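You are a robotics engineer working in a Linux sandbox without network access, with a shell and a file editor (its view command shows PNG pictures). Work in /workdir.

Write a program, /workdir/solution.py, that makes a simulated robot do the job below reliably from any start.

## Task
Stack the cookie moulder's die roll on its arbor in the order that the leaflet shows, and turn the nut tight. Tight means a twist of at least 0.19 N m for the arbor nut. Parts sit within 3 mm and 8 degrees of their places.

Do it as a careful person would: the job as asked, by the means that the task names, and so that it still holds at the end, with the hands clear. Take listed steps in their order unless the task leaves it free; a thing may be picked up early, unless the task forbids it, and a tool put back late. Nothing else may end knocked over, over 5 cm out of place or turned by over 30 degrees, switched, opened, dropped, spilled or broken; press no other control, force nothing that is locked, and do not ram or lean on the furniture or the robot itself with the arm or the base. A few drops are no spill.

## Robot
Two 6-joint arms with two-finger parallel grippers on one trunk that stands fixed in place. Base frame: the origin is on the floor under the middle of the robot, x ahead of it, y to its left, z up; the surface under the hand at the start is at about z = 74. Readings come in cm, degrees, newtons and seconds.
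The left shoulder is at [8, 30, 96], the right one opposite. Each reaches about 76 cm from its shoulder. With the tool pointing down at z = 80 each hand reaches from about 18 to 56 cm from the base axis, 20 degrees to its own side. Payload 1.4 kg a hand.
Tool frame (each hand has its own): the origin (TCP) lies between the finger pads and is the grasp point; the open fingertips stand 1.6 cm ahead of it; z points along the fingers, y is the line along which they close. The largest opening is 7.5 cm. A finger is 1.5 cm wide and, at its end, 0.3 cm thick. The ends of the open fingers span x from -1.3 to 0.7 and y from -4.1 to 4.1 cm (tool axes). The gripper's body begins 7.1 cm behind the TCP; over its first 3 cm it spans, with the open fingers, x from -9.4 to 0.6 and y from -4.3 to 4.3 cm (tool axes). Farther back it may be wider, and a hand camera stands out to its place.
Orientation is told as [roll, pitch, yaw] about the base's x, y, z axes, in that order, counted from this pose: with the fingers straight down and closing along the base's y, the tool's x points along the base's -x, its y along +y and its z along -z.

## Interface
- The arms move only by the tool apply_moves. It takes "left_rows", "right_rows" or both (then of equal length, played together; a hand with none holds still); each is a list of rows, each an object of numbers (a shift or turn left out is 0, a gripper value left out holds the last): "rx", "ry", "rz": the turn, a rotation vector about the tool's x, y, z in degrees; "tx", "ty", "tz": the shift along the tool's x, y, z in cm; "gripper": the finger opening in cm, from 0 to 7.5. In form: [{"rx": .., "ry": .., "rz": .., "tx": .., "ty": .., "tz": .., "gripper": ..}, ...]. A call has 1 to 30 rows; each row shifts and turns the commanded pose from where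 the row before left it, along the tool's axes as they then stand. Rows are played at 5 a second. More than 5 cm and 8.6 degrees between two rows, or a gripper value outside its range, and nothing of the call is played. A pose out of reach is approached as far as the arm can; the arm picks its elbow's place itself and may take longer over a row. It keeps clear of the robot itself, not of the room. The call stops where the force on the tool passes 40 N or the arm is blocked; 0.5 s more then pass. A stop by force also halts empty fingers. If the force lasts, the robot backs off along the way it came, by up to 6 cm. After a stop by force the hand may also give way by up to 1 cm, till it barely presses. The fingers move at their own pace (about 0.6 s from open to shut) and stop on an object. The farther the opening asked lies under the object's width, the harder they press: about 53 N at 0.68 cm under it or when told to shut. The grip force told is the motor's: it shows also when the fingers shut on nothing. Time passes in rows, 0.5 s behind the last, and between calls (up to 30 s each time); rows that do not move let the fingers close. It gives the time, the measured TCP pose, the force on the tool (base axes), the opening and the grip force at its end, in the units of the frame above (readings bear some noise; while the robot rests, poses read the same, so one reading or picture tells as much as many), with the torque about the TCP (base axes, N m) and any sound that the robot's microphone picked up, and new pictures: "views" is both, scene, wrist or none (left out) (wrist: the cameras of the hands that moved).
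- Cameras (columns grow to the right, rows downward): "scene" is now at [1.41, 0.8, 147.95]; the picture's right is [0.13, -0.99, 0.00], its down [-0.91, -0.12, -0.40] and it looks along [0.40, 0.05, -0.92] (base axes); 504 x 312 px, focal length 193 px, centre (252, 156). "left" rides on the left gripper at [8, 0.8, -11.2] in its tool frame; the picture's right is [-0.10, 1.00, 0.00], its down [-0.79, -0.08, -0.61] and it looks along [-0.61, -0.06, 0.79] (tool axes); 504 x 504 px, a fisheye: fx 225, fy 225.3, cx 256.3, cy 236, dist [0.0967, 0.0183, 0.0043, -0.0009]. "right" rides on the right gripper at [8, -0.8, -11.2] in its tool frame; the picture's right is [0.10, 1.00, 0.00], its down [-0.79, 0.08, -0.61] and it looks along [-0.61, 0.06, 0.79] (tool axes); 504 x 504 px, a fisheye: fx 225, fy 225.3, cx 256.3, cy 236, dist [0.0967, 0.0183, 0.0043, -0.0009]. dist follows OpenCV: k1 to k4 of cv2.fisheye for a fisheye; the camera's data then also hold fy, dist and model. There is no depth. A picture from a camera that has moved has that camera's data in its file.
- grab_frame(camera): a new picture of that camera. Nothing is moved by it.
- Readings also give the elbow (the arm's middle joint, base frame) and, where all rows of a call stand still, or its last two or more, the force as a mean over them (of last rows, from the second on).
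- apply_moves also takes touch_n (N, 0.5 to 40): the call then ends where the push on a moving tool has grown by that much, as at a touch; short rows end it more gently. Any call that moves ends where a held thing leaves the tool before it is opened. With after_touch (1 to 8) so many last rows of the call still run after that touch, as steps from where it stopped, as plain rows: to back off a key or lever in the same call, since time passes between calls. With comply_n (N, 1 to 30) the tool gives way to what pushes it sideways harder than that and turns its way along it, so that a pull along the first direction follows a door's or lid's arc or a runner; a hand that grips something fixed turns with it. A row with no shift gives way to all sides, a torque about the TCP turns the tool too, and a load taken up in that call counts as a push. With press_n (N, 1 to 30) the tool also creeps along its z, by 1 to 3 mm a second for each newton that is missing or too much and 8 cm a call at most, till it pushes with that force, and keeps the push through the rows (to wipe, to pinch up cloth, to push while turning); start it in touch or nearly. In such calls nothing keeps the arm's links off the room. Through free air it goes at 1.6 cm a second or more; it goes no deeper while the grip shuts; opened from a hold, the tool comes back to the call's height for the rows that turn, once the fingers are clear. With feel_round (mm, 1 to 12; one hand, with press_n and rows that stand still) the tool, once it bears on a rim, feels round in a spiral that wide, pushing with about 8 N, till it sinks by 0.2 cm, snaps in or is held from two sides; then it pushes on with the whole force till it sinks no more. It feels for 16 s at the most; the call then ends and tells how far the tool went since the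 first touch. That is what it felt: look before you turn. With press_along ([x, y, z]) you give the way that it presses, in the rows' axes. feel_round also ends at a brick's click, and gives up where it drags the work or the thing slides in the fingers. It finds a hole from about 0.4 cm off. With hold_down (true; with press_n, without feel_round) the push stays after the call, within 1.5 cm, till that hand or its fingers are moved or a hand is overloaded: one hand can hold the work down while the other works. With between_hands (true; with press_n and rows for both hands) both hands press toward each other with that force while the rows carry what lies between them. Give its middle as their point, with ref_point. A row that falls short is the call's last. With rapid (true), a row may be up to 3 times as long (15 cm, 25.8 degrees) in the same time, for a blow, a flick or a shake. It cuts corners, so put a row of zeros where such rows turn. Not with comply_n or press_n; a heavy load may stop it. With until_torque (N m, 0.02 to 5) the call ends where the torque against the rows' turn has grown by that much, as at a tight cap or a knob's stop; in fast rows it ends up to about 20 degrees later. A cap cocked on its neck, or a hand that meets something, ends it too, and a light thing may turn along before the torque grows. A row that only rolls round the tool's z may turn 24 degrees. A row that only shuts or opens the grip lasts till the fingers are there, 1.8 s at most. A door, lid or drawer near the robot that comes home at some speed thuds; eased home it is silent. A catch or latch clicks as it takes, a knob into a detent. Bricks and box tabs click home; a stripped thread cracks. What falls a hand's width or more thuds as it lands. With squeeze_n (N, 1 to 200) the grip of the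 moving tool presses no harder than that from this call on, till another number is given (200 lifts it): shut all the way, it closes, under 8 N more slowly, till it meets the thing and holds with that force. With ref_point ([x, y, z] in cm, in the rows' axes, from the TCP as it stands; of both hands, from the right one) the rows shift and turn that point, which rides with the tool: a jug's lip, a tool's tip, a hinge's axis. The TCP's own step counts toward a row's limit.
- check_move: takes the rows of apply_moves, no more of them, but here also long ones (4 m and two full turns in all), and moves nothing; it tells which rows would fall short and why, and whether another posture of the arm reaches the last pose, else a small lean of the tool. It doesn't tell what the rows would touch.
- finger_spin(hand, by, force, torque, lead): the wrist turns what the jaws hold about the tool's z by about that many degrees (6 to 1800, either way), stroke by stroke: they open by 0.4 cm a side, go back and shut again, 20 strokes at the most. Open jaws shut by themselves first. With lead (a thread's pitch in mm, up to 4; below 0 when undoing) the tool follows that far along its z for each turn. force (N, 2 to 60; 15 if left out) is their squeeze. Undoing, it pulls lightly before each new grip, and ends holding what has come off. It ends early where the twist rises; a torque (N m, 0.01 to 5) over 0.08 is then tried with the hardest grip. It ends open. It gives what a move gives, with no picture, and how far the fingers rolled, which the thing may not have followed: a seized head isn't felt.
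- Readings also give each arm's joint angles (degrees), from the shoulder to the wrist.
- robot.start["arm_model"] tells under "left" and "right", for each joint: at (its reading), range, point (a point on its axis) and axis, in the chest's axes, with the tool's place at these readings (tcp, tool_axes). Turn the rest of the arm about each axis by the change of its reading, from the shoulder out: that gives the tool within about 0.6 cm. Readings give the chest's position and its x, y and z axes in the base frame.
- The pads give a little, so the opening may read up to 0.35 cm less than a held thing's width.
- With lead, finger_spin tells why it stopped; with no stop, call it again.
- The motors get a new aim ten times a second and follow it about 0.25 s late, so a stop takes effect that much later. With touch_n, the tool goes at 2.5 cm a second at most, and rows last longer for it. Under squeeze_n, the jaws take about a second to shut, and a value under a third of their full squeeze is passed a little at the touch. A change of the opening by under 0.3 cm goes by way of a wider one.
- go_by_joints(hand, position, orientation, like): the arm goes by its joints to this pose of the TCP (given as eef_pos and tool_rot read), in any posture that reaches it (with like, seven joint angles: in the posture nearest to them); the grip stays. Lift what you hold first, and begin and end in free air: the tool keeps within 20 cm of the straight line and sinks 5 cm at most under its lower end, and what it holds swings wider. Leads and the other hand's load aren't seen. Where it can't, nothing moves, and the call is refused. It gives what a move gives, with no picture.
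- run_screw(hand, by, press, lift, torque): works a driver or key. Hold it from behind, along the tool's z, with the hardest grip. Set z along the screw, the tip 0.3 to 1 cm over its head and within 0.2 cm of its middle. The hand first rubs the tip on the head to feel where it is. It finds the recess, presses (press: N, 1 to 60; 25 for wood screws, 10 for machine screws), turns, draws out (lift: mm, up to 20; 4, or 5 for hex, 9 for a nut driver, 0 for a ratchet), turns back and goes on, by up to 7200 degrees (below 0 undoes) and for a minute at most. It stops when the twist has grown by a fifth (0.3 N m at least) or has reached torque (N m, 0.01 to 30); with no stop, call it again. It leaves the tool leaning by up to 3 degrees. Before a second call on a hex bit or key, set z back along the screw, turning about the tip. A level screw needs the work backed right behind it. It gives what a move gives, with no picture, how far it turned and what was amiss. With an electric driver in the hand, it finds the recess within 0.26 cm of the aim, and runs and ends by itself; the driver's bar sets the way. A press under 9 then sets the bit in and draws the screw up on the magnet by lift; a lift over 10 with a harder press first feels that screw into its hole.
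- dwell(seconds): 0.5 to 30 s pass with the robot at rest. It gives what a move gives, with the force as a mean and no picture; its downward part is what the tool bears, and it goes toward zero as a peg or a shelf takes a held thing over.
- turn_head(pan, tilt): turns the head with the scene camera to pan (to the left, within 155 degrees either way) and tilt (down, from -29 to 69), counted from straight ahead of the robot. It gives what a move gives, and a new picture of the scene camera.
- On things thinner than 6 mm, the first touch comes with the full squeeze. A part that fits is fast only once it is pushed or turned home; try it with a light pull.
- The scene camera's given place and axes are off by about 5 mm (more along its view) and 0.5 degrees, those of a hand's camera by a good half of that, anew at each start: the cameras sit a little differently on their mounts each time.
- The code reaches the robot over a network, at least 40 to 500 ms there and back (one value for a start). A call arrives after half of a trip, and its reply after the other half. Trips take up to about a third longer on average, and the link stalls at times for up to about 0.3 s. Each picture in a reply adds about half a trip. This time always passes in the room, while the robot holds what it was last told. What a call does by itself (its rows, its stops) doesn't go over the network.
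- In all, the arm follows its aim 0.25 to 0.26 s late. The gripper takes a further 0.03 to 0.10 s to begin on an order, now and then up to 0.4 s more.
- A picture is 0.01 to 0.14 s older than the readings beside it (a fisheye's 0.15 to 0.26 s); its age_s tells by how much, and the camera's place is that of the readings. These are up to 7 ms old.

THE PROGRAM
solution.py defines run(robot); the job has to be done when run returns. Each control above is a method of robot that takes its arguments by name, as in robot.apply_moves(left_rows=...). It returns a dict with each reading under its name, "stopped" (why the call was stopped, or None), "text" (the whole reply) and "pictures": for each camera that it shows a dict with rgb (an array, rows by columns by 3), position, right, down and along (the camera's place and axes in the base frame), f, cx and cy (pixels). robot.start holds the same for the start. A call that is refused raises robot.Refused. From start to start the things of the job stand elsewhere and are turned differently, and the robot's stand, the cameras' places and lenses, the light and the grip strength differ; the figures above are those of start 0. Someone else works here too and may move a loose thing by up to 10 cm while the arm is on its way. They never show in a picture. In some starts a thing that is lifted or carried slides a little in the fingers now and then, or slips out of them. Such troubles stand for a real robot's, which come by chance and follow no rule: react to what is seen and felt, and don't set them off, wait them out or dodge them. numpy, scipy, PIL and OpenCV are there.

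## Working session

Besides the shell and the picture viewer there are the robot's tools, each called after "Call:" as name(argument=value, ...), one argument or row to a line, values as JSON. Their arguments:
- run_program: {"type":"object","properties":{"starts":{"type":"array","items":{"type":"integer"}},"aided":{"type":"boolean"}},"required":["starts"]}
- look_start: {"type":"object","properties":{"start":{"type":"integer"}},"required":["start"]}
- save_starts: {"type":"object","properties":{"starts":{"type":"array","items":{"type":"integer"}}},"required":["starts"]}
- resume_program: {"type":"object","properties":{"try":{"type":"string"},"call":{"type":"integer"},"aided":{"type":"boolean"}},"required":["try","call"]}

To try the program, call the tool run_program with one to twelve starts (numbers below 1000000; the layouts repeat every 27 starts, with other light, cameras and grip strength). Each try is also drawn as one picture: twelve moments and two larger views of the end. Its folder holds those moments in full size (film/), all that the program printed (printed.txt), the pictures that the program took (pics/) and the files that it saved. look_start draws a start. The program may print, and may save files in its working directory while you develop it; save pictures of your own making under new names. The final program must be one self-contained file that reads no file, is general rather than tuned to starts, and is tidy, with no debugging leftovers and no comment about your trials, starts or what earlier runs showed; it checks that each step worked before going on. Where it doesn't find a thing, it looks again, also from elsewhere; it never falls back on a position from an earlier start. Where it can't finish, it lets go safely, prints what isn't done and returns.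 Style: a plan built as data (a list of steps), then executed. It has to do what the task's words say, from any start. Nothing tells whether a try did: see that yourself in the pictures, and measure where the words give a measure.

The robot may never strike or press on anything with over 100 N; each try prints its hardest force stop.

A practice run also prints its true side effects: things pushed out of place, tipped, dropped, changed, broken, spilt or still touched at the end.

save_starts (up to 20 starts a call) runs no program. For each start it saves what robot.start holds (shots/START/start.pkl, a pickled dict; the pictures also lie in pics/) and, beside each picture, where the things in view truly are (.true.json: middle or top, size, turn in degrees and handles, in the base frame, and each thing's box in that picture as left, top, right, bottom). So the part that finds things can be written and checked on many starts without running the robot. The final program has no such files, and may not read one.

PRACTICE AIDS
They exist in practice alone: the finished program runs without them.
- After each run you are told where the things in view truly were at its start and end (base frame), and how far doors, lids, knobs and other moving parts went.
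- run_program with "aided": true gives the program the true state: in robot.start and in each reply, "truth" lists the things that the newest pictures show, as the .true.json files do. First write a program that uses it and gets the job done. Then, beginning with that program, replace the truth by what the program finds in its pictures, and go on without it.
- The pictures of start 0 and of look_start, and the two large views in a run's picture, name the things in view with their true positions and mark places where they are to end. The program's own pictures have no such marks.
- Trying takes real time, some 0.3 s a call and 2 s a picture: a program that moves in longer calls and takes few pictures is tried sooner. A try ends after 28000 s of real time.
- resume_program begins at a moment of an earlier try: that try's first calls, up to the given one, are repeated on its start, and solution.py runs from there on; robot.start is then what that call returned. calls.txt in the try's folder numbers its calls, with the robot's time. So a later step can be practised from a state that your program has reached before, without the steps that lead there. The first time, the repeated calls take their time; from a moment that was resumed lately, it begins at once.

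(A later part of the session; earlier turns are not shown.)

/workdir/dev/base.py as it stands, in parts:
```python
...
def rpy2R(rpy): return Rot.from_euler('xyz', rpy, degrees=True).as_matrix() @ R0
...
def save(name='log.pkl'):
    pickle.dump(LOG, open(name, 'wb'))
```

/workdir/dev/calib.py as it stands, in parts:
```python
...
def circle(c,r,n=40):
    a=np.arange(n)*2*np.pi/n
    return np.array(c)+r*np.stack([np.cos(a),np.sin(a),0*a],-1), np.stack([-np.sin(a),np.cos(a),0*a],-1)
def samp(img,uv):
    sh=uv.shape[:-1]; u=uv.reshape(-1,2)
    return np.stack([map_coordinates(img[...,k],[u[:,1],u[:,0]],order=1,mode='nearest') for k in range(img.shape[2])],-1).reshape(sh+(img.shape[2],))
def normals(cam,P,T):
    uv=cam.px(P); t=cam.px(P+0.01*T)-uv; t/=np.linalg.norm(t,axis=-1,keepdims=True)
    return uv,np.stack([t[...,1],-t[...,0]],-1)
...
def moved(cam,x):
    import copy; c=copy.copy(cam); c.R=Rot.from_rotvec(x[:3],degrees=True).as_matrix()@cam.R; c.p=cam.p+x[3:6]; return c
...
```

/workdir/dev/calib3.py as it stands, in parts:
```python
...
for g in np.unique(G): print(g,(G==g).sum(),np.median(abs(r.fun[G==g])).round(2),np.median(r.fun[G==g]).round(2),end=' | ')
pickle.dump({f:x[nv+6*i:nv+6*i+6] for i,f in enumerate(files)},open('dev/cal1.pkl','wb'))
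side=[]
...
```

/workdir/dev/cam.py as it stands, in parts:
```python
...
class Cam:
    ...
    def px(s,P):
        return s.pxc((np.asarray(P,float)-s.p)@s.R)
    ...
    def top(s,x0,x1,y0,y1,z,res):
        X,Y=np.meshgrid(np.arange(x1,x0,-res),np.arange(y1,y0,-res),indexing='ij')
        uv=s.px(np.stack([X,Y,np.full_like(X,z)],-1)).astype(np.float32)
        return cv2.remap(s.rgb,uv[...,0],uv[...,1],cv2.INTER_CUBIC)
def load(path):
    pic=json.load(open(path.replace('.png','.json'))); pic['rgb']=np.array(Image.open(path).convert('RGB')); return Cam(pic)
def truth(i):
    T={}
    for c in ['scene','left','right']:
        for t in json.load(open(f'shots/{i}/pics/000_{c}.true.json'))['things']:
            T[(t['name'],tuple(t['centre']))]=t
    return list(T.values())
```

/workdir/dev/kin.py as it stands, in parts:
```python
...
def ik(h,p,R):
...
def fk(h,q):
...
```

View /workdir/v/a.png

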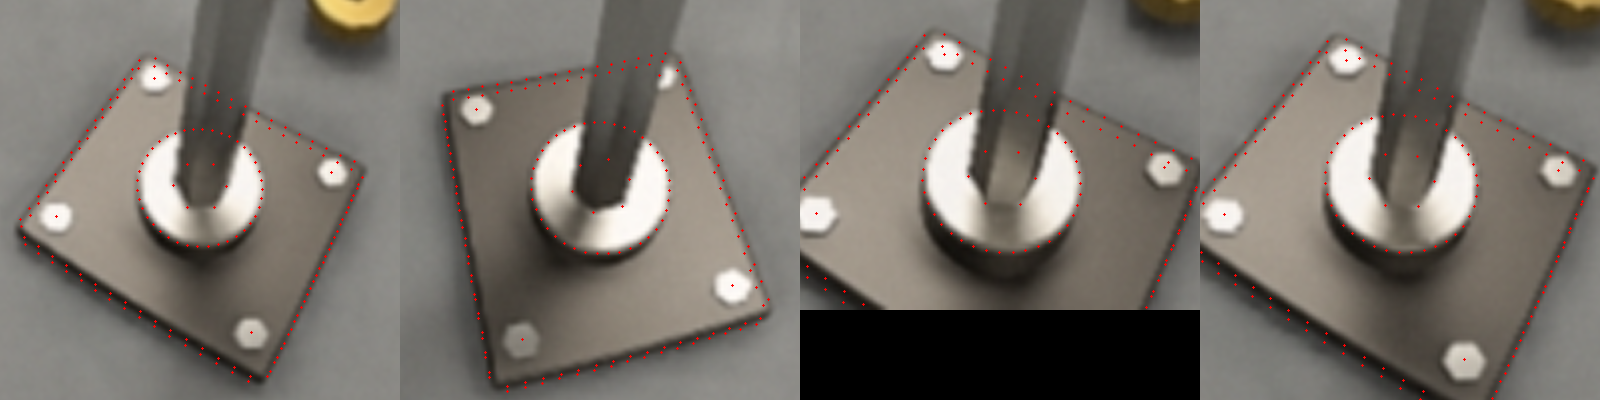

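```bash
cd /workdir; cat > dev/calib5.py <<'EOF'
import sys; sys.path.insert(0,'dev')
from calib import *
D=pickle.load(open('dev/cal1.pkl','rb')); cs=[moved(load(f),x) for f,x in D.items()]
A=np.array([47.006,-13.957,0])
imgs=[cv2.GaussianBlur(c.rgb.astype(np.float32),(0,0),.5) for c in cs]
def strength(P,T):
    s=0
    for c,im in zip(cs,imgs):
        uv,n=normals(c,P,T); s+=np.minimum(np.linalg.norm(samp(im,uv+.7*n)-samp(im,uv-.7*n),axis=-1),120).mean()
    return s/len(cs)
s=np.linspace(-.9,.9,16)
def rect(hx,hy,z): return np.vstack([np.stack([0*s+g*hx,s*hy,0*s+z],-1) for g in(-1,1)]+[np.stack([s*hx,0*s+g*hy,0*s+z],-1) for g in(-1,1)])+A,np.repeat([[0,1.,0],[1.,0,0]],32,0)
print('plate',np.round(sorted(((strength(*rect(hx,hx+.5,z)),hx,z) for hx in np.arange(3.6,4.11,.025) for z in np.arange(74.3,75,.05)),reverse=True)[:4],3))
side=[];tops=[]
for i in [0,3,4,5]:
    c=cs[i]; d=A-c.p; d[2]=0; d/=np.linalg.norm(d); u=np.array([d[1],-d[0],0])
    Z,U=np.meshgrid(np.arange(94.2,88.6,-.01),np.arange(-2,2,.01),indexing='ij')
    uv=c.px(A+U[...,None]*u+Z[...,None]*[0,0,1]).astype(np.float32); im=cv2.remap(c.rgb,uv[...,0],uv[...,1],cv2.INTER_CUBIC)
    im=np.clip((im.astype(float)-50)*2,0,255).astype(np.uint8)
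    for z in np.arange(88.5,94.5,.5): cv2.line(im,(0,int((94.2-z)/.01)),(50,int((94.2-z)/.01)),(255,255,0)); cv2.putText(im,str(z),(0,int((94.2-z)/.01)),0,.4,(255,255,0))
    side.append(im[:560,:400])
    t=cs[[0,3,2,5][i and (i-2)]].top(A[0]-2.4,A[0]+2.4,A[1]-2.4,A[1]+2.4,76.05,.012)[:400,:400].copy()
    cv2.circle(t,(200,200),int(.8/.012),(255,0,0)); cv2.circle(t,(200,200),int(2/.012),(255,0,0)); tops.append(t)
Image.fromarray(np.vstack([np.hstack(side),np.hstack(tops)])).save('v/a.png')
EOF
python3 dev/calib5.py
```

```text
plate [[49.301  3.825 74.6  ]
 [48.996  3.8   74.6  ]
 [48.863  3.825 74.55 ]
 [48.846  3.825 74.65 ]]
```

View /workdir/v/a.png

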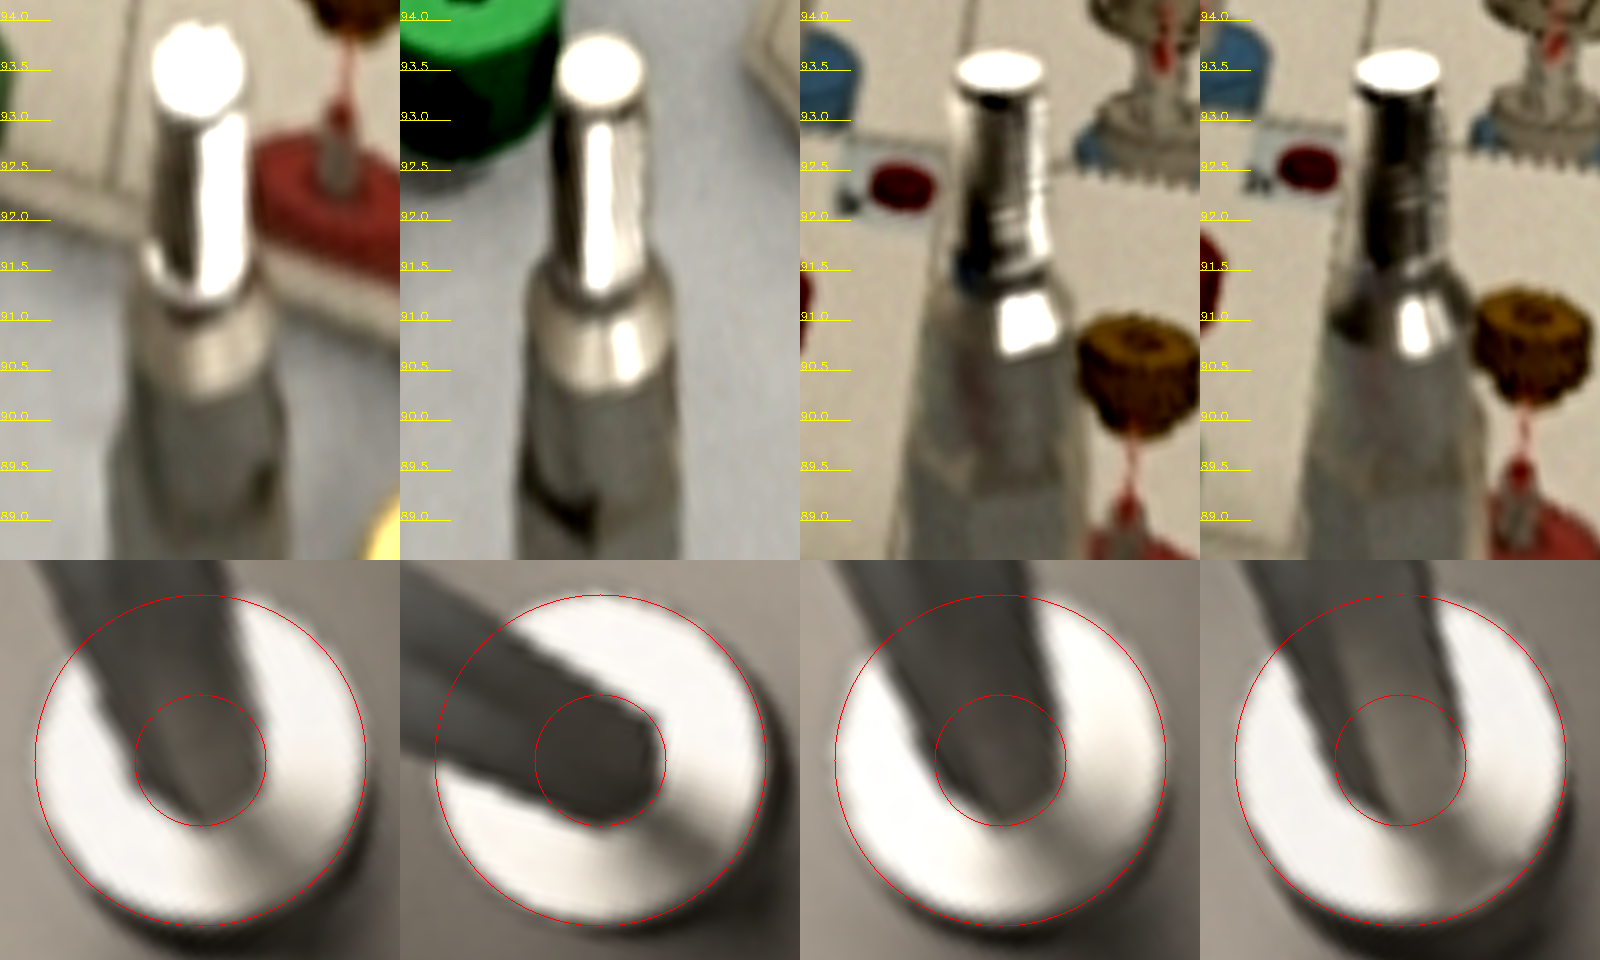

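```bash
cd /workdir; python3 - <<'EOF'
import sys; sys.path.insert(0,'dev')
from kin import *
from base import rpy2R
import pickle
np.set_printoptions(suppress=True,linewidth=150)
L=pickle.load(open('runs/005_start0/log.pkl','rb'))
prev=None
for tag,r,c in L[:100]:
    if tag in('go','db'):
        qa=ik('right',*c['right']); q=ik('right',r['right_eef_pos'],rpy2R(r['right_tool_rot']))
        if prev is not None: print(tag,'moved',(q-prev).round(1),'lag',(qa-q).round(2))
        prev=q
EOF
```

```text
go moved [ 22.2  18.9 -22.2  -6.    1.1   2.4] lag [ 0.24  0.83 -0.92 -0.69  0.52 -0.25]
go moved [ 0.1  0.2  5.3 -6.5  0.1  0.1] lag [ 0.15  0.4   0.88 -1.07  0.44 -0.31]
go moved [ -0.1  16.5 -26.4  24.4   0.   -0.3] lag [ 0.08  0.58 -0.16  0.17 -0.12 -0.02]
go moved [ -2.6 -11.   20.1 -15.2 -17.6 -44.8] lag [-0.19 -1.12  0.67 -0.79 -0.48 -0.18]
go moved [ 5.6 -1.5  0.8 -0.2 35.5 89.8] lag [ 0.2   1.18 -1.32  1.17  0.63  0.42]
go moved [ -2.1 -15.2  27.7 -33.7 -16.  -44.6] lag [-0.38 -0.83  0.16 -0.45 -0.77 -0.4 ]
go moved [ -0.4  11.8 -13.1  14.4  -0.9  -0.2] lag [-0.22  0.67 -0.44  0.45 -0.48 -0.1 ]
go moved [ -0.    0.1 -15.2  15.7   0.1  -0. ] lag [-0.2  -0.25 -0.08  0.41 -0.55 -0.09]
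go moved [ -2.8 -20.8  22.2  -0.6   6.   14.8] lag [-0.49 -0.8   1.18  0.1   0.54  0.62]
go moved [-24.4 -11.4  17.7  -6.1  -6.4 -16.2] lag [-0.38 -0.54  0.68 -1.05 -0.94 -0.54]
go moved [ -0.1   7.9  21.5 -30.6  -0.   -0.1] lag [-0.29  0.36  0.29 -0.46 -0.91 -0.45]
go moved [  0.1  10.3   6.2 -16.7  -0.   -0. ] lag [-0.36  0.94  0.35 -0.99 -0.9  -0.42]
go moved [ -0.2 -18.1 -26.7  45.7  -0.1  -0.3] lag [-0.18 -0.68 -0.37  0.45 -0.83 -0.08]
go moved [37.3  4.8 -4.5  0.1 -0.9  0.2] lag [-0.3   0.32 -0.88 -0.44  0.09 -0.25]
go moved [ -0.    8.9  19.4 -29.4   0.    0.1] lag [-0.27  0.06  0.12 -0.08  0.06 -0.3 ]
go moved [  0.2  10.    5.3 -15.4   0.    0.1] lag [-0.43  0.    0.61 -0.51  0.03 -0.36]
go moved [ -0.2 -18.2 -24.7  43.5  -0.1  -0.2] lag [-0.2  -0.45 -0.94  0.79  0.13 -0.16]
go moved [17.5  2.6 -3.7  0.4 -0.  -0. ] lag [-0.25  0.63 -0.78  0.25  0.13 -0.15]
go moved [  0.2   7.7  19.6 -27.6   0.    0.1] lag [-0.45  1.38 -0.43 -0.56  0.08 -0.24]
go moved [  0.    9.7   5.3 -14.9   0.1   0.1] lag [-0.5   1.09 -0.14 -0.64  0.02 -0.38]
go moved [ -0.3 -15.8 -25.2  42.   -0.1  -0.3] lag [-0.2  -0.94 -0.51  0.75  0.15 -0.11]
go moved [ -8.6  19.3 -24.7   3.9   0.3  -0.1] lag [-0.43  0.71 -0.46  0.55 -0.12 -0.04]
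go moved [  0.1   6.3  18.2 -24.2   0.2   0.1] lag [-0.55  0.45  0.94 -0.89 -0.27 -0.15]
go moved [ -0.2   6.7   4.4 -11.1  -0.1  -0. ] lag [-0.32  0.6   1.48 -1.69 -0.16 -0.13]
go moved [ -0.1 -10.9 -23.   35.1  -0.1  -0.1] lag [-0.17 -1.41 -0.19  0.7  -0.1   0.01]
go moved [ 16.6   9.3 -16.3   5.1  -0.1   0.2] lag [ 0.23  0.88 -0.79  0.91  0.02 -0.17]
go moved [ -0.    4.4  20.  -23.9   0.    0.1] lag [ 0.23  0.32  0.82 -0.64 -0.02 -0.26]
go moved [  0.1   5.4   5.6 -11.    0.    0.1] lag [ 0.17  0.79  0.31 -0.6  -0.05 -0.31]
go moved [ -0.   -7.8 -25.9  35.4  -0.1  -0.2] lag [ 0.19 -1.12 -0.45  0.37  0.05 -0.12]
go moved [-31.6 -27.   23.1   2.9   2.2   4.8] lag [-0.26 -1.3   1.09  0.13  0.17  0.12]
go moved [-0.1 -0.3  0.2  0.1  0.1  0.1] lag [-0.16 -1.    0.87  0.03  0.03  0.03]
go moved [ -5.3 -14.9  18.5  -2.9  -1.6  -4.4] lag [-0.05 -0.84  0.95 -1.02 -0.54 -0.32]
go moved [-5.8  3.6  0.9 -5.4 -2.3 -5.2] lag [-0.23  0.5   0.38 -0.72 -0.75 -0.57]
db moved [-0.2  0.4 -0.1  0.1 -0.1 -0.2] lag [-0.16  0.52  0.07 -0.83 -0.66 -0.49]
db moved [ 0.   0.6 -0.1  0.   0.   0. ] lag [-0.28  0.37 -0.23 -0.88 -0.75 -0.59]
db moved [-0.3  0.2 -0.  -0.1 -0.2 -0.3] lag [-0.1   0.57 -0.62 -0.81 -0.59 -0.42]
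db moved [ 0.   0.5 -0.5  0.1  0.   0. ] lag [-0.23  0.52 -0.48 -0.88 -0.64 -0.54]
db moved [-0.2  0.5 -0.5 -0.  -0.1 -0.2] lag [-0.1   0.4  -0.37 -0.88 -0.59 -0.42]
db moved [ 0.1 -0.  -0.   0.   0.1  0.1] lag [-0.06 -0.02  0.04 -0.87 -0.67 -0.39]
db moved [ 0. -0.  0.  0.  0.  0.] lag [ 0.03 -0.42  0.42 -0.84 -0.63 -0.3 ]
db moved [ 0.1 -0.1  0.1 -0.1 -0.  -0. ] lag [ 0.04 -0.74  0.71 -0.73 -0.58 -0.21]
db moved [-0.  -0.5  0.1  0.  -0.1 -0.1] lag [ 0.16 -0.71  0.97 -0.72 -0.46 -0.01]
db moved [ 0.1 -0.4  0.5  0.   0.  -0. ] lag [ 0.16 -0.69  0.84 -0.71 -0.43  0.08]
db moved [ 0.  -0.4  0.4 -0.1  0.   0. ] lag [ 0.25 -0.76  0.81 -0.61 -0.39  0.16]
db moved [ 0.2 -0.5  0.8 -0.1  0.1  0.1] lag [ 0.17 -0.73  0.43 -0.47 -0.4   0.19]
db moved [-0.1  0.1 -0.1  0.1 -0.1 -0.1] lag [ 0.05 -0.01 -0.19 -0.67 -0.36  0.08]
db moved [ 0.2 -0.1  0.  -0.1  0.   0.1] lag [ 0.26  0.15 -0.31 -0.62 -0.22  0.35]
db moved [ 0.3 -0.   0.  -0.   0.1  0.3] lag [ 0.33  0.26 -0.41 -0.64 -0.18  0.42]
db moved [ 0.5  0.  -0.1  0.   0.   0.5] lag [ 0.21  0.37 -0.39 -0.67 -0.02  0.31]
db moved [ 0.4  0.2 -0.3  0.1  0.1  0.4] lag [ 0.2   0.3  -0.22 -0.79  0.08  0.29]
db moved [ 0.4  0.2 -0.  -0.  -0.1  0.3] lag [ 0.18  0.24 -0.28 -0.78  0.31  0.37]
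db moved [-0.1 -0.1  0.1 -0.1 -0.  -0. ] lag [-0.09  0.23 -0.27 -0.67  0.16  0.03]
db moved [-0.2  0.  -0.  -0.   0.   0. ] lag [-0.3   0.06 -0.12 -0.65 -0.01 -0.34]
db moved [-0.3 -0.  -0.   0.1 -0.1 -0.1] lag [-0.36 -0.03  0.01 -0.67 -0.12 -0.57]
db moved [-0.4  0.  -0.   0.  -0.  -0.3] lag [-0.37 -0.16  0.15 -0.67 -0.27 -0.67]
db moved [-0.5 -0.   0.   0.   0.  -0.4] lag [-0.3  -0.23  0.23 -0.67 -0.45 -0.61]
db moved [-0.4  0.  -0.  -0.  -0.  -0.3] lag [-0.34 -0.37  0.34 -0.62 -0.57 -0.65]
db moved [-0.4  0.   0.  -0.  -0.1 -0.4] lag [-0.39 -0.47  0.38 -0.55 -0.65 -0.6 ]
db moved [ 0.3 -0.   0.  -0.   0.   0.1] lag [ 0.11 -0.24  0.18 -0.61 -0.36  0.03]
db moved [ 0.1  0.  -0.   0.  -0.  -0. ] lag [ 0.03 -0.25 -0.24 -0.18 -0.35  0.06]
db moved [ 0.   0.  -0.1  0.1  0.   0. ] lag [ 0.02 -0.28 -0.6   0.21 -0.35  0.04]
db moved [ 0.1 -0.  -0.4  0.1  0.1  0.1] lag [-0.06 -0.28 -0.61  0.53 -0.46 -0.04]
db moved [-0.1  0.1 -0.5  0.5 -0.  -0.1] lag [ 0.04 -0.34 -0.53  0.51 -0.42  0.05]
db moved [ 0.1 -0.1 -0.2  0.3  0.   0.1] lag [-0.05 -0.22 -0.82  0.68 -0.46 -0.03]
db moved [ 0.  0. -0.  0.  0.  0.] lag [-0.07 -0.23 -0.34  0.2  -0.46 -0.05]
db moved [-0.1  0.  -0.  -0.  -0.2 -0.1] lag [ 0.06 -0.26  0.13 -0.24 -0.31  0.07]
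db moved [-0.   0.  -0.  -0.   0.   0.1] lag [ 0.09 -0.27  0.59 -0.69 -0.34  0.01]
db moved [-0.1  0.   0.5 -0.3  0.  -0.1] lag [ 0.14 -0.3   0.5  -0.88 -0.34  0.07]
db moved [-0.  -0.   0.2 -0.4 -0.  -0. ] lag [ 0.17 -0.28  0.78 -0.97 -0.31  0.09]
db moved [ 0.2 -0.1  0.4 -0.4  0.   0.1] lag [ 0.   -0.22  0.79 -1.05 -0.34  0.02]
db moved [-0.1  0.   0.6 -0.5  0.   0. ] lag [ 0.09 -0.23  0.67 -1.01 -0.36  0.02]
db moved [-0. -0. -0.  0. -0. -0.] lag [ 0.13 -0.25 -0.2  -0.12 -0.34  0.05]
go moved [  7.   -7.7 -15.2 -16.6 -33.1  -9.7] lag [ 0.13  0.53 -0.77 -1.01 -0.76 -0.42]
go moved [  9.7   1.3   0.9  -9.  -21.6  -1.3] lag [-0.07  0.15  0.82 -1.42 -0.94  0.01]
go moved [ 13.8 -13.3  21.9 -15.8  31.6 -78. ] lag [-0.1  -0.63  0.77 -1.27  0.2  -0.49]
go moved [-16.5  10.6  -7.5  -1.5 -15.6 174.9] lag [-0.19 -0.24  0.51 -0.71 -0.47  0.41]
```

```bash
cd /workdir; cat > dev/hand.py <<'EOF'
import sys; sys.path.insert(0,'dev')
from calib import *
L=pickle.load(open('runs/005_start0/log.pkl','rb'))
S=[]
for tag,r,c in L:
    if 'right_eef_pos' in r: last=r
    if 'scene' in r['pictures'] and tag=='pic': S.append((Cam(r['pictures']['scene']),last))
delta=np.array([1.98,-0.74,-0.55,-0.86,3.08,-2.94])
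def spheres(w):
    out=[]
    for s in(-1,1):
        for x,y,z,r in [(-.3,.15,1.2,.45),(-.3,.2,.3,.75),(-.8,.5,-1.2,1.1),(-1.2,.9,-3,1.5),(-1,1.3,-5.3,1.8),(-3.5,1.3,-5.3,1.8),(-6,1.2,-6.2,1.5)]:
            out.append((x,s*(w/2+y),z,r))
    for y in(-3.2,0,3.2):
        for x in(-1,-4.4,-7.6): out.append((x,y,-8.7,1.9))
    out+=[(-4.4,0,-12,3.1),(-4.4,0,-16,3.3),(8.9,-.8,-12.2,2.0),(5.5,-.6,-12.6,.9),(2.5,-.3,-13,.9)]
    return np.array(out)
tiles=[]
for cam,r in S[1:]:
    q=np.delete(r['right_joint angles'],2)+delta; p,R=fk('right',q); sp=spheres(7.5); P=p+sp[:,:3]@R.T
    im=cv2.resize(cam.rgb,None,fx=5,fy=5,interpolation=cv2.INTER_CUBIC); im=(255*(im/255.)**.6).astype(np.uint8)
    for u,X,s in zip(cam.px(P),P,sp): cv2.circle(im,tuple((u*5).astype(int)),int(5*cam.f[0]*s[3]/((X-cam.p)@cam.R[:,2])),(255,0,0),1)
    u=(cam.px(p+R@[-2,0,-11])*5).astype(int); tiles.append(im[u[1]-260:u[1]+260,u[0]-350:u[0]+350])
Image.fromarray(np.vstack([np.hstack(tiles[:2]),np.hstack(tiles[2:])])).save('v/a.png')
# finger corners as the hand's camera sees them, in the tool frame
for h in['left','right']:
  T=[]
  for i in range(29):
    s=pickle.load(open(f'shots/{i}/start.pkl','rb')); c=Cam(s['pictures'][h]); p=np.array(s[h+'_eef_pos']); R=rpy2R(s[h+'_tool_rot'])
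    T.append(np.r_[R.T@(c.p-p),(R.T@c.R).ravel()])
  print(h,np.mean(T,0).round(4),np.std(T,0)[:3].round(3)); c.p=np.mean(T,0)[:3]; c.R=np.mean(T,0)[3:].reshape(3,3)
  print([c.px([x,s*3.85,1.6]).round(1) for s in(-1,1) for x in(-1.3,-.3,.7)])
EOF
python3 dev/hand.py
```

```text
Traceback (most recent call last):
  File "/workdir/dev/hand.py", line 24, in <module>
    Image.fromarray(np.vstack([np.hstack(tiles[:2]),np.hstack(tiles[2:])])).save('v/a.png')
                    ~~~~~~~~~^^^^^^^^^^^^^^^^^^^^^^^^^^^^^^^^^^^^^^^^^^^^^
ValueError: all the input array dimensions except for the concatenation axis must match exactly, but along dimension 1, the array at index 0 has size 1400 and the array at index 1 has size 700
```

View /workdir/v/a.png

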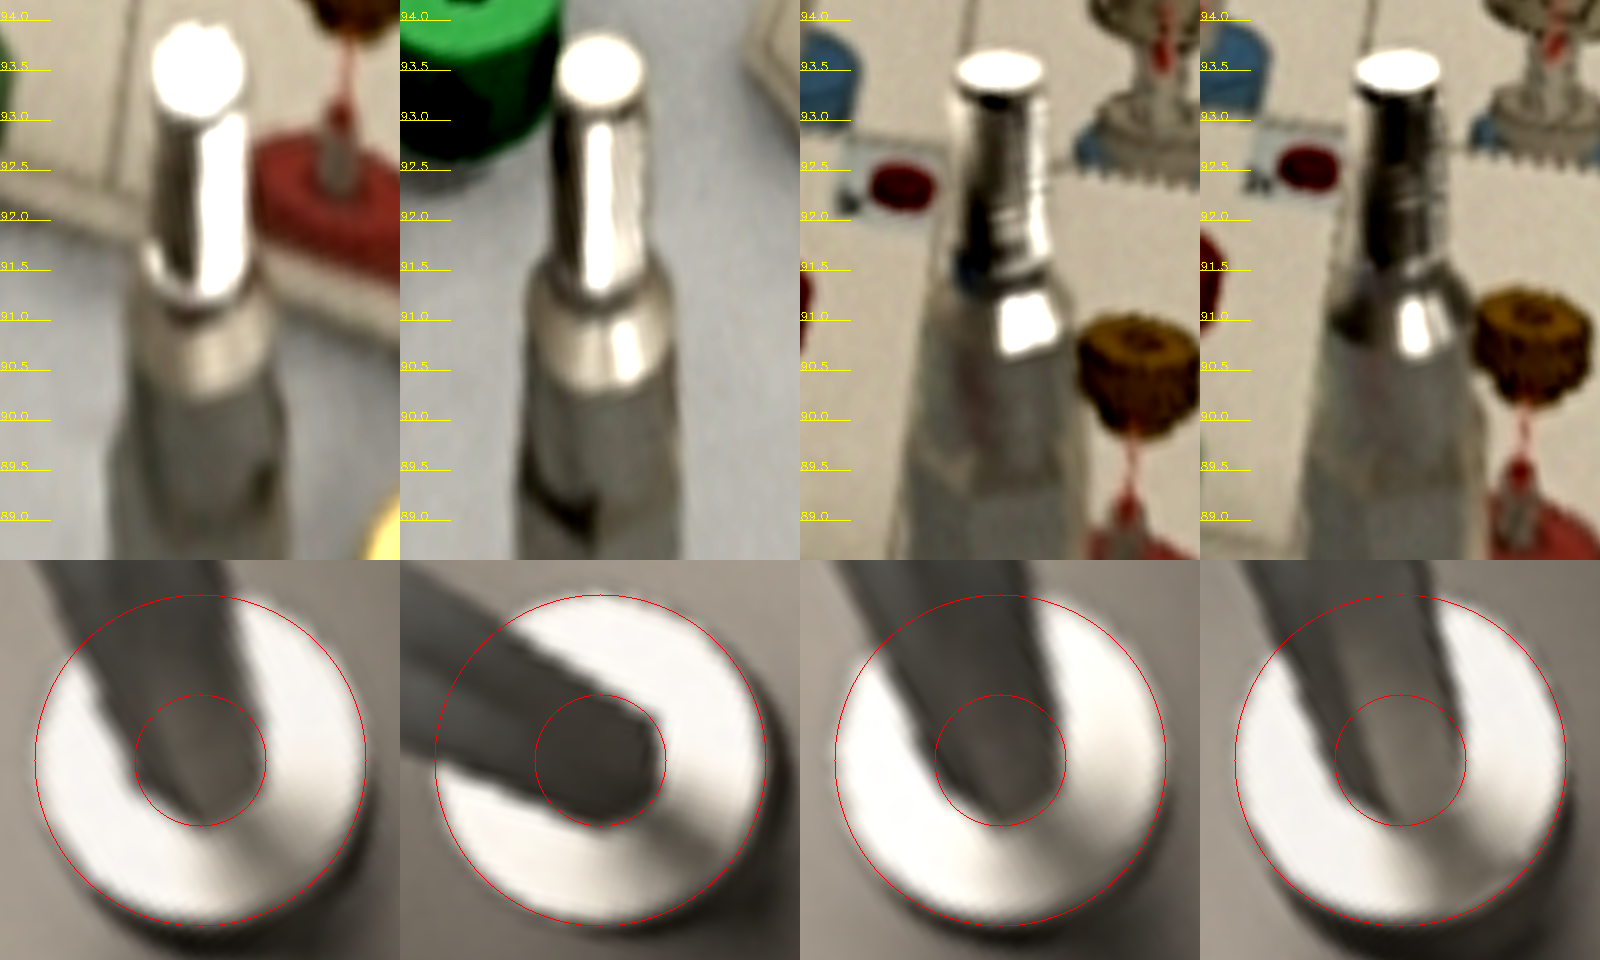

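```bash
cd /workdir; sed -i 's/in S\[1:\]/in S/' dev/hand.py; python3 dev/hand.py
```

```text
left [  8.01     0.7742 -11.1946  -0.0975  -0.787   -0.6091   0.9952  -0.0771
  -0.0597   0.      -0.6121   0.7908] [0.03  0.034 0.018]
[array([205.2, 234. ]), array([201.9, 222.6]), array([198.5, 210.4]), array([312.6, 225.5]), array([313.4, 213.5]), array([314.1, 200.5])]
right [ 7.99150e+00 -7.77600e-01 -1.10568e+01  9.76000e-02 -7.87000e-01
 -6.09100e-01  9.95200e-01  7.71000e-02  5.98000e-02 -1.00000e-04
 -6.12100e-01  7.90800e-01] [0.066 0.074 0.023]
[array([199.6, 226.4]), array([198.8, 214.3]), array([198.1, 201.3]), array([307.8, 234.9]), array([311.1, 223.5]), array([314.7, 211.2])]
```

View /workdir/v/a.png

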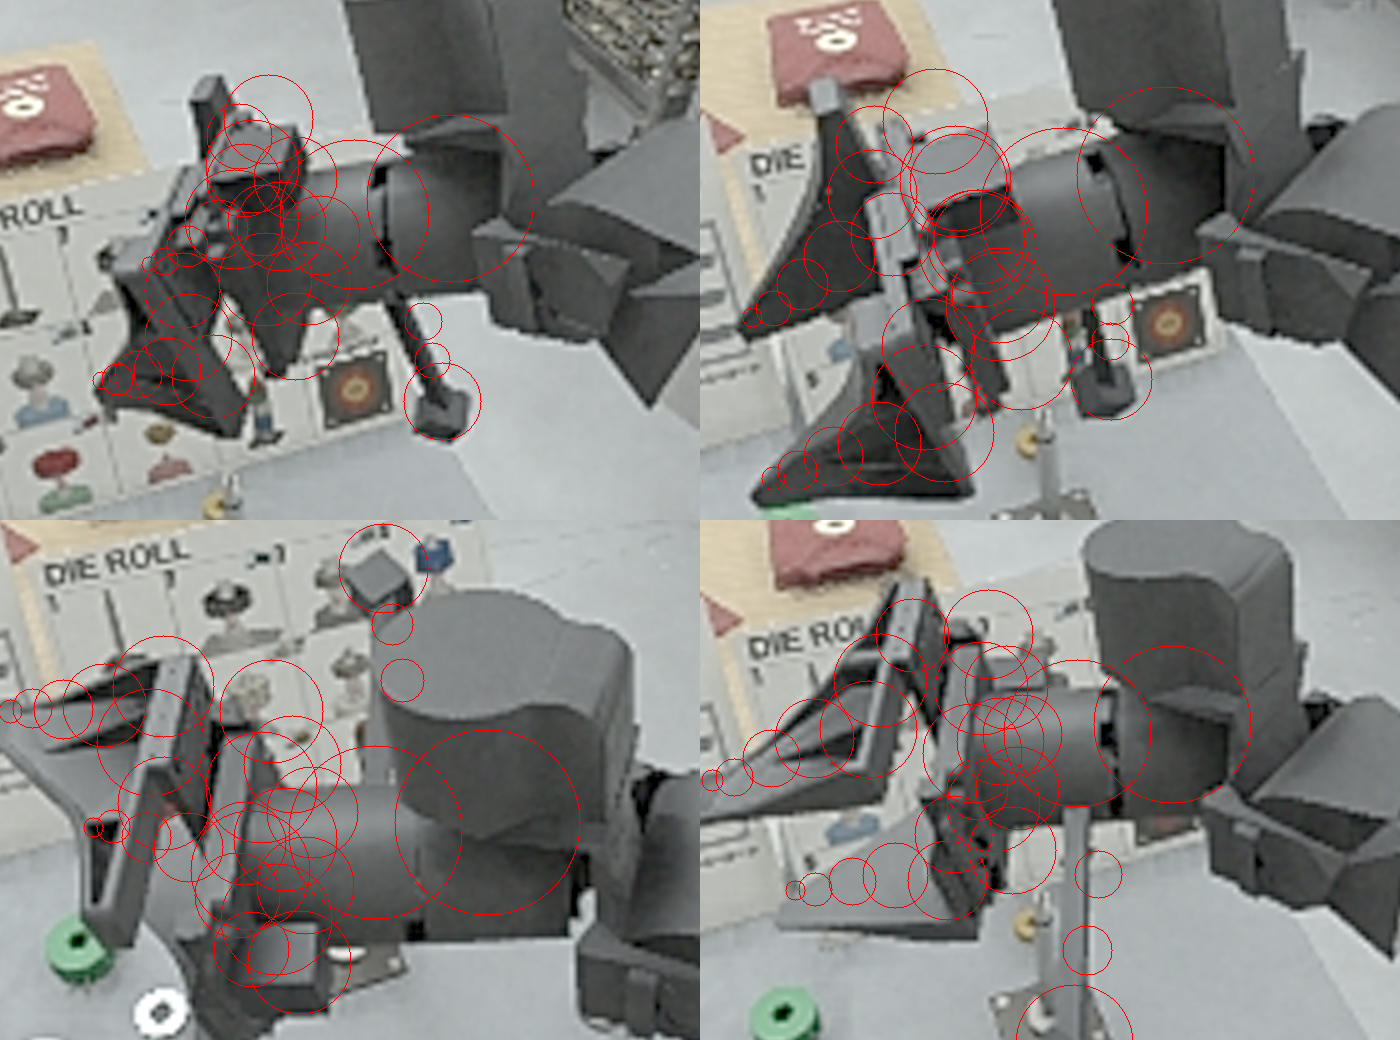

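```bash
cd /workdir; cat > dev/fing.py <<'EOF'
import sys; sys.path.insert(0,'dev')
from calib import *
tiles=[]
for h,sg in [('left',1),('right',-1)]:
  acc={}
  for i in range(29):
    s=pickle.load(open(f'shots/{i}/start.pkl','rb')); c=Cam(s['pictures'][h]); p=np.array(s[h+'_eef_pos']); R=rpy2R(s[h+'_tool_rot'])
    c.p=R.T@(c.p-p); c.R=R.T@c.R
    g=c.rgb.astype(np.float32).mean(2); g=g/np.percentile(g[150:300,215:290],70)
    for f in(-1,1):
        Z,Y=np.meshgrid(np.arange(2.5,-7.5,-.025),np.arange(2,9,.025),indexing='ij')
        uv=c.px(np.stack([0*Y+.6,f*Y,Z],-1)).astype(np.float32); acc.setdefault((f,'x'),[]).append(cv2.remap(g,uv[...,0],uv[...,1],1))
        Z,X=np.meshgrid(np.arange(2.5,-7.5,-.025),np.arange(-7,1.5,.025),indexing='ij')
        uv=c.px(np.stack([X,f*3.75+0*X,Z],-1)).astype(np.float32); acc.setdefault((f,'y'),[]).append(cv2.remap(g,uv[...,0],uv[...,1],1))
  row=[]
  for k,v in acc.items():
    im=np.clip(np.median(v,0)**.6*220,0,255).astype(np.uint8); im=np.dstack([im]*3)
    for z in range(-7,3): cv2.line(im,(0,int((2.5-z)*40)),(400,int((2.5-z)*40)),(255,255,0) if z else (255,0,0))
    for a in (range(2,9) if k[1]=='x' else range(-7,2)):
        u=int((a-(2 if k[1]=='x' else -7))*40); cv2.line(im,(u,0),(u,400),(255,255,0)); cv2.putText(im,str(a),(u+2,12),0,.4,(255,0,0))
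    row.append(im)
  tiles.append(np.hstack(row))
Image.fromarray(np.vstack(tiles)).save('v/a.png')
EOF
python3 dev/fing.py
```

```text
(no output)
```

View /workdir/v/a.png

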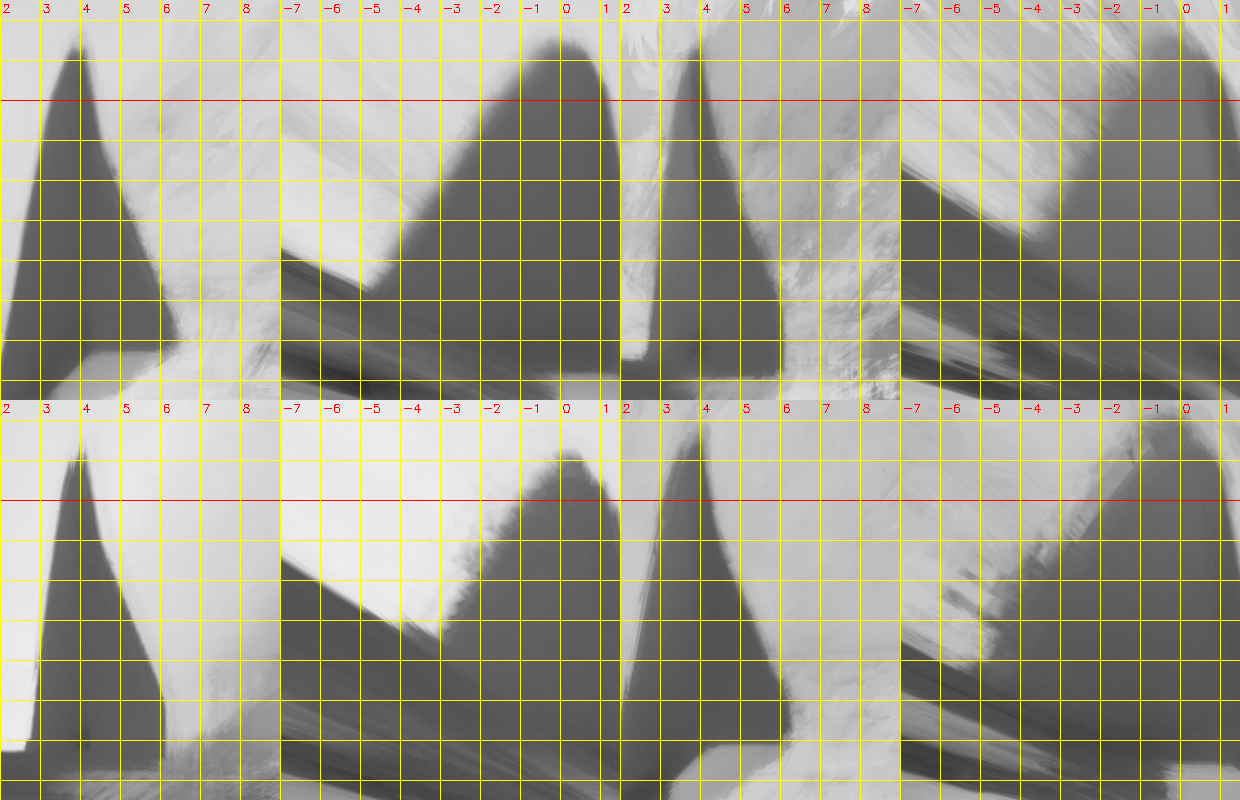

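```bash
cd /workdir; python3 - <<'EOF'
import sys; sys.path.insert(0,'dev')
from calib import *
D=pickle.load(open('dev/cal0.pkl','rb')); TH={t['name']:t for t in truth(0)}
tiles=[]
for f,n in [('046','drive gear'),('048','drive gear'),('053','blue die ring'),('039','end collar')]:
    fn=f'runs/005_start0/pics/{f}_right.png'; c=moved(load(fn),D[fn][0]); t=TH[n]
    X,Y=np.meshgrid(np.arange(-3.2,3.2,.016),np.arange(3.2,-3.2,-.016)); Rz=Rot.from_euler('z',t['yaw'],degrees=True).as_matrix()
    uv=c.px(np.stack([X,Y,0*X],-1)@Rz.T+[*t['centre'][:2],t['foot_top_z'][1]]).astype(np.float32); im=cv2.remap(c.rgb,uv[...,0],uv[...,1],2)
    im=(255*(im/255.)**.6).astype(np.uint8)
    for r in(.8,2.5,2.9): cv2.circle(im,(200,200),int(r/.016),(255,255,0))
    cv2.line(im,(200,200),(400,200),(255,0,0)); tiles.append(im[:400,:400])
def c(f,box,s):
    im=Image.open(f).rotate(180).crop(box); return np.array(im.resize((400,400),Image.BICUBIC))
t2=[c('runs/004_start0/pics/011_right.png',(173,370,213,410),5),c('runs/004_start0/pics/025_right.png',(200,305,240,345),5),c('runs/004_start0/pics/023_right.png',(145,352,185,392),5),c('runs/005_start0/pics/017_right.png',(255,220,310,275),5)]
Image.fromarray(np.vstack([np.hstack(tiles),np.hstack(t2)])).save('v/a.png')
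print([t for t in truth(20) if t['name']=='leaflet'],[t for t in truth(24) if t['name']=='leaflet'])
EOF
```

```text
[{'name': 'leaflet', 'centre': [59.0, -46.2, 87.3], 'size': [42.0, 19.3, 26.5], 'yaw': -135.0, 'tilt': 0, 'foot_top_z': [74.0, 100.5], 'box': [-33, 98, 250, 482]}] [{'name': 'leaflet', 'centre': [58.3, -47.2, 87.3], 'size': [42.0, 19.3, 26.5], 'yaw': -136.0, 'tilt': 0, 'foot_top_z': [74.0, 100.5], 'box': [-33, 101, 244, 482]}]
```

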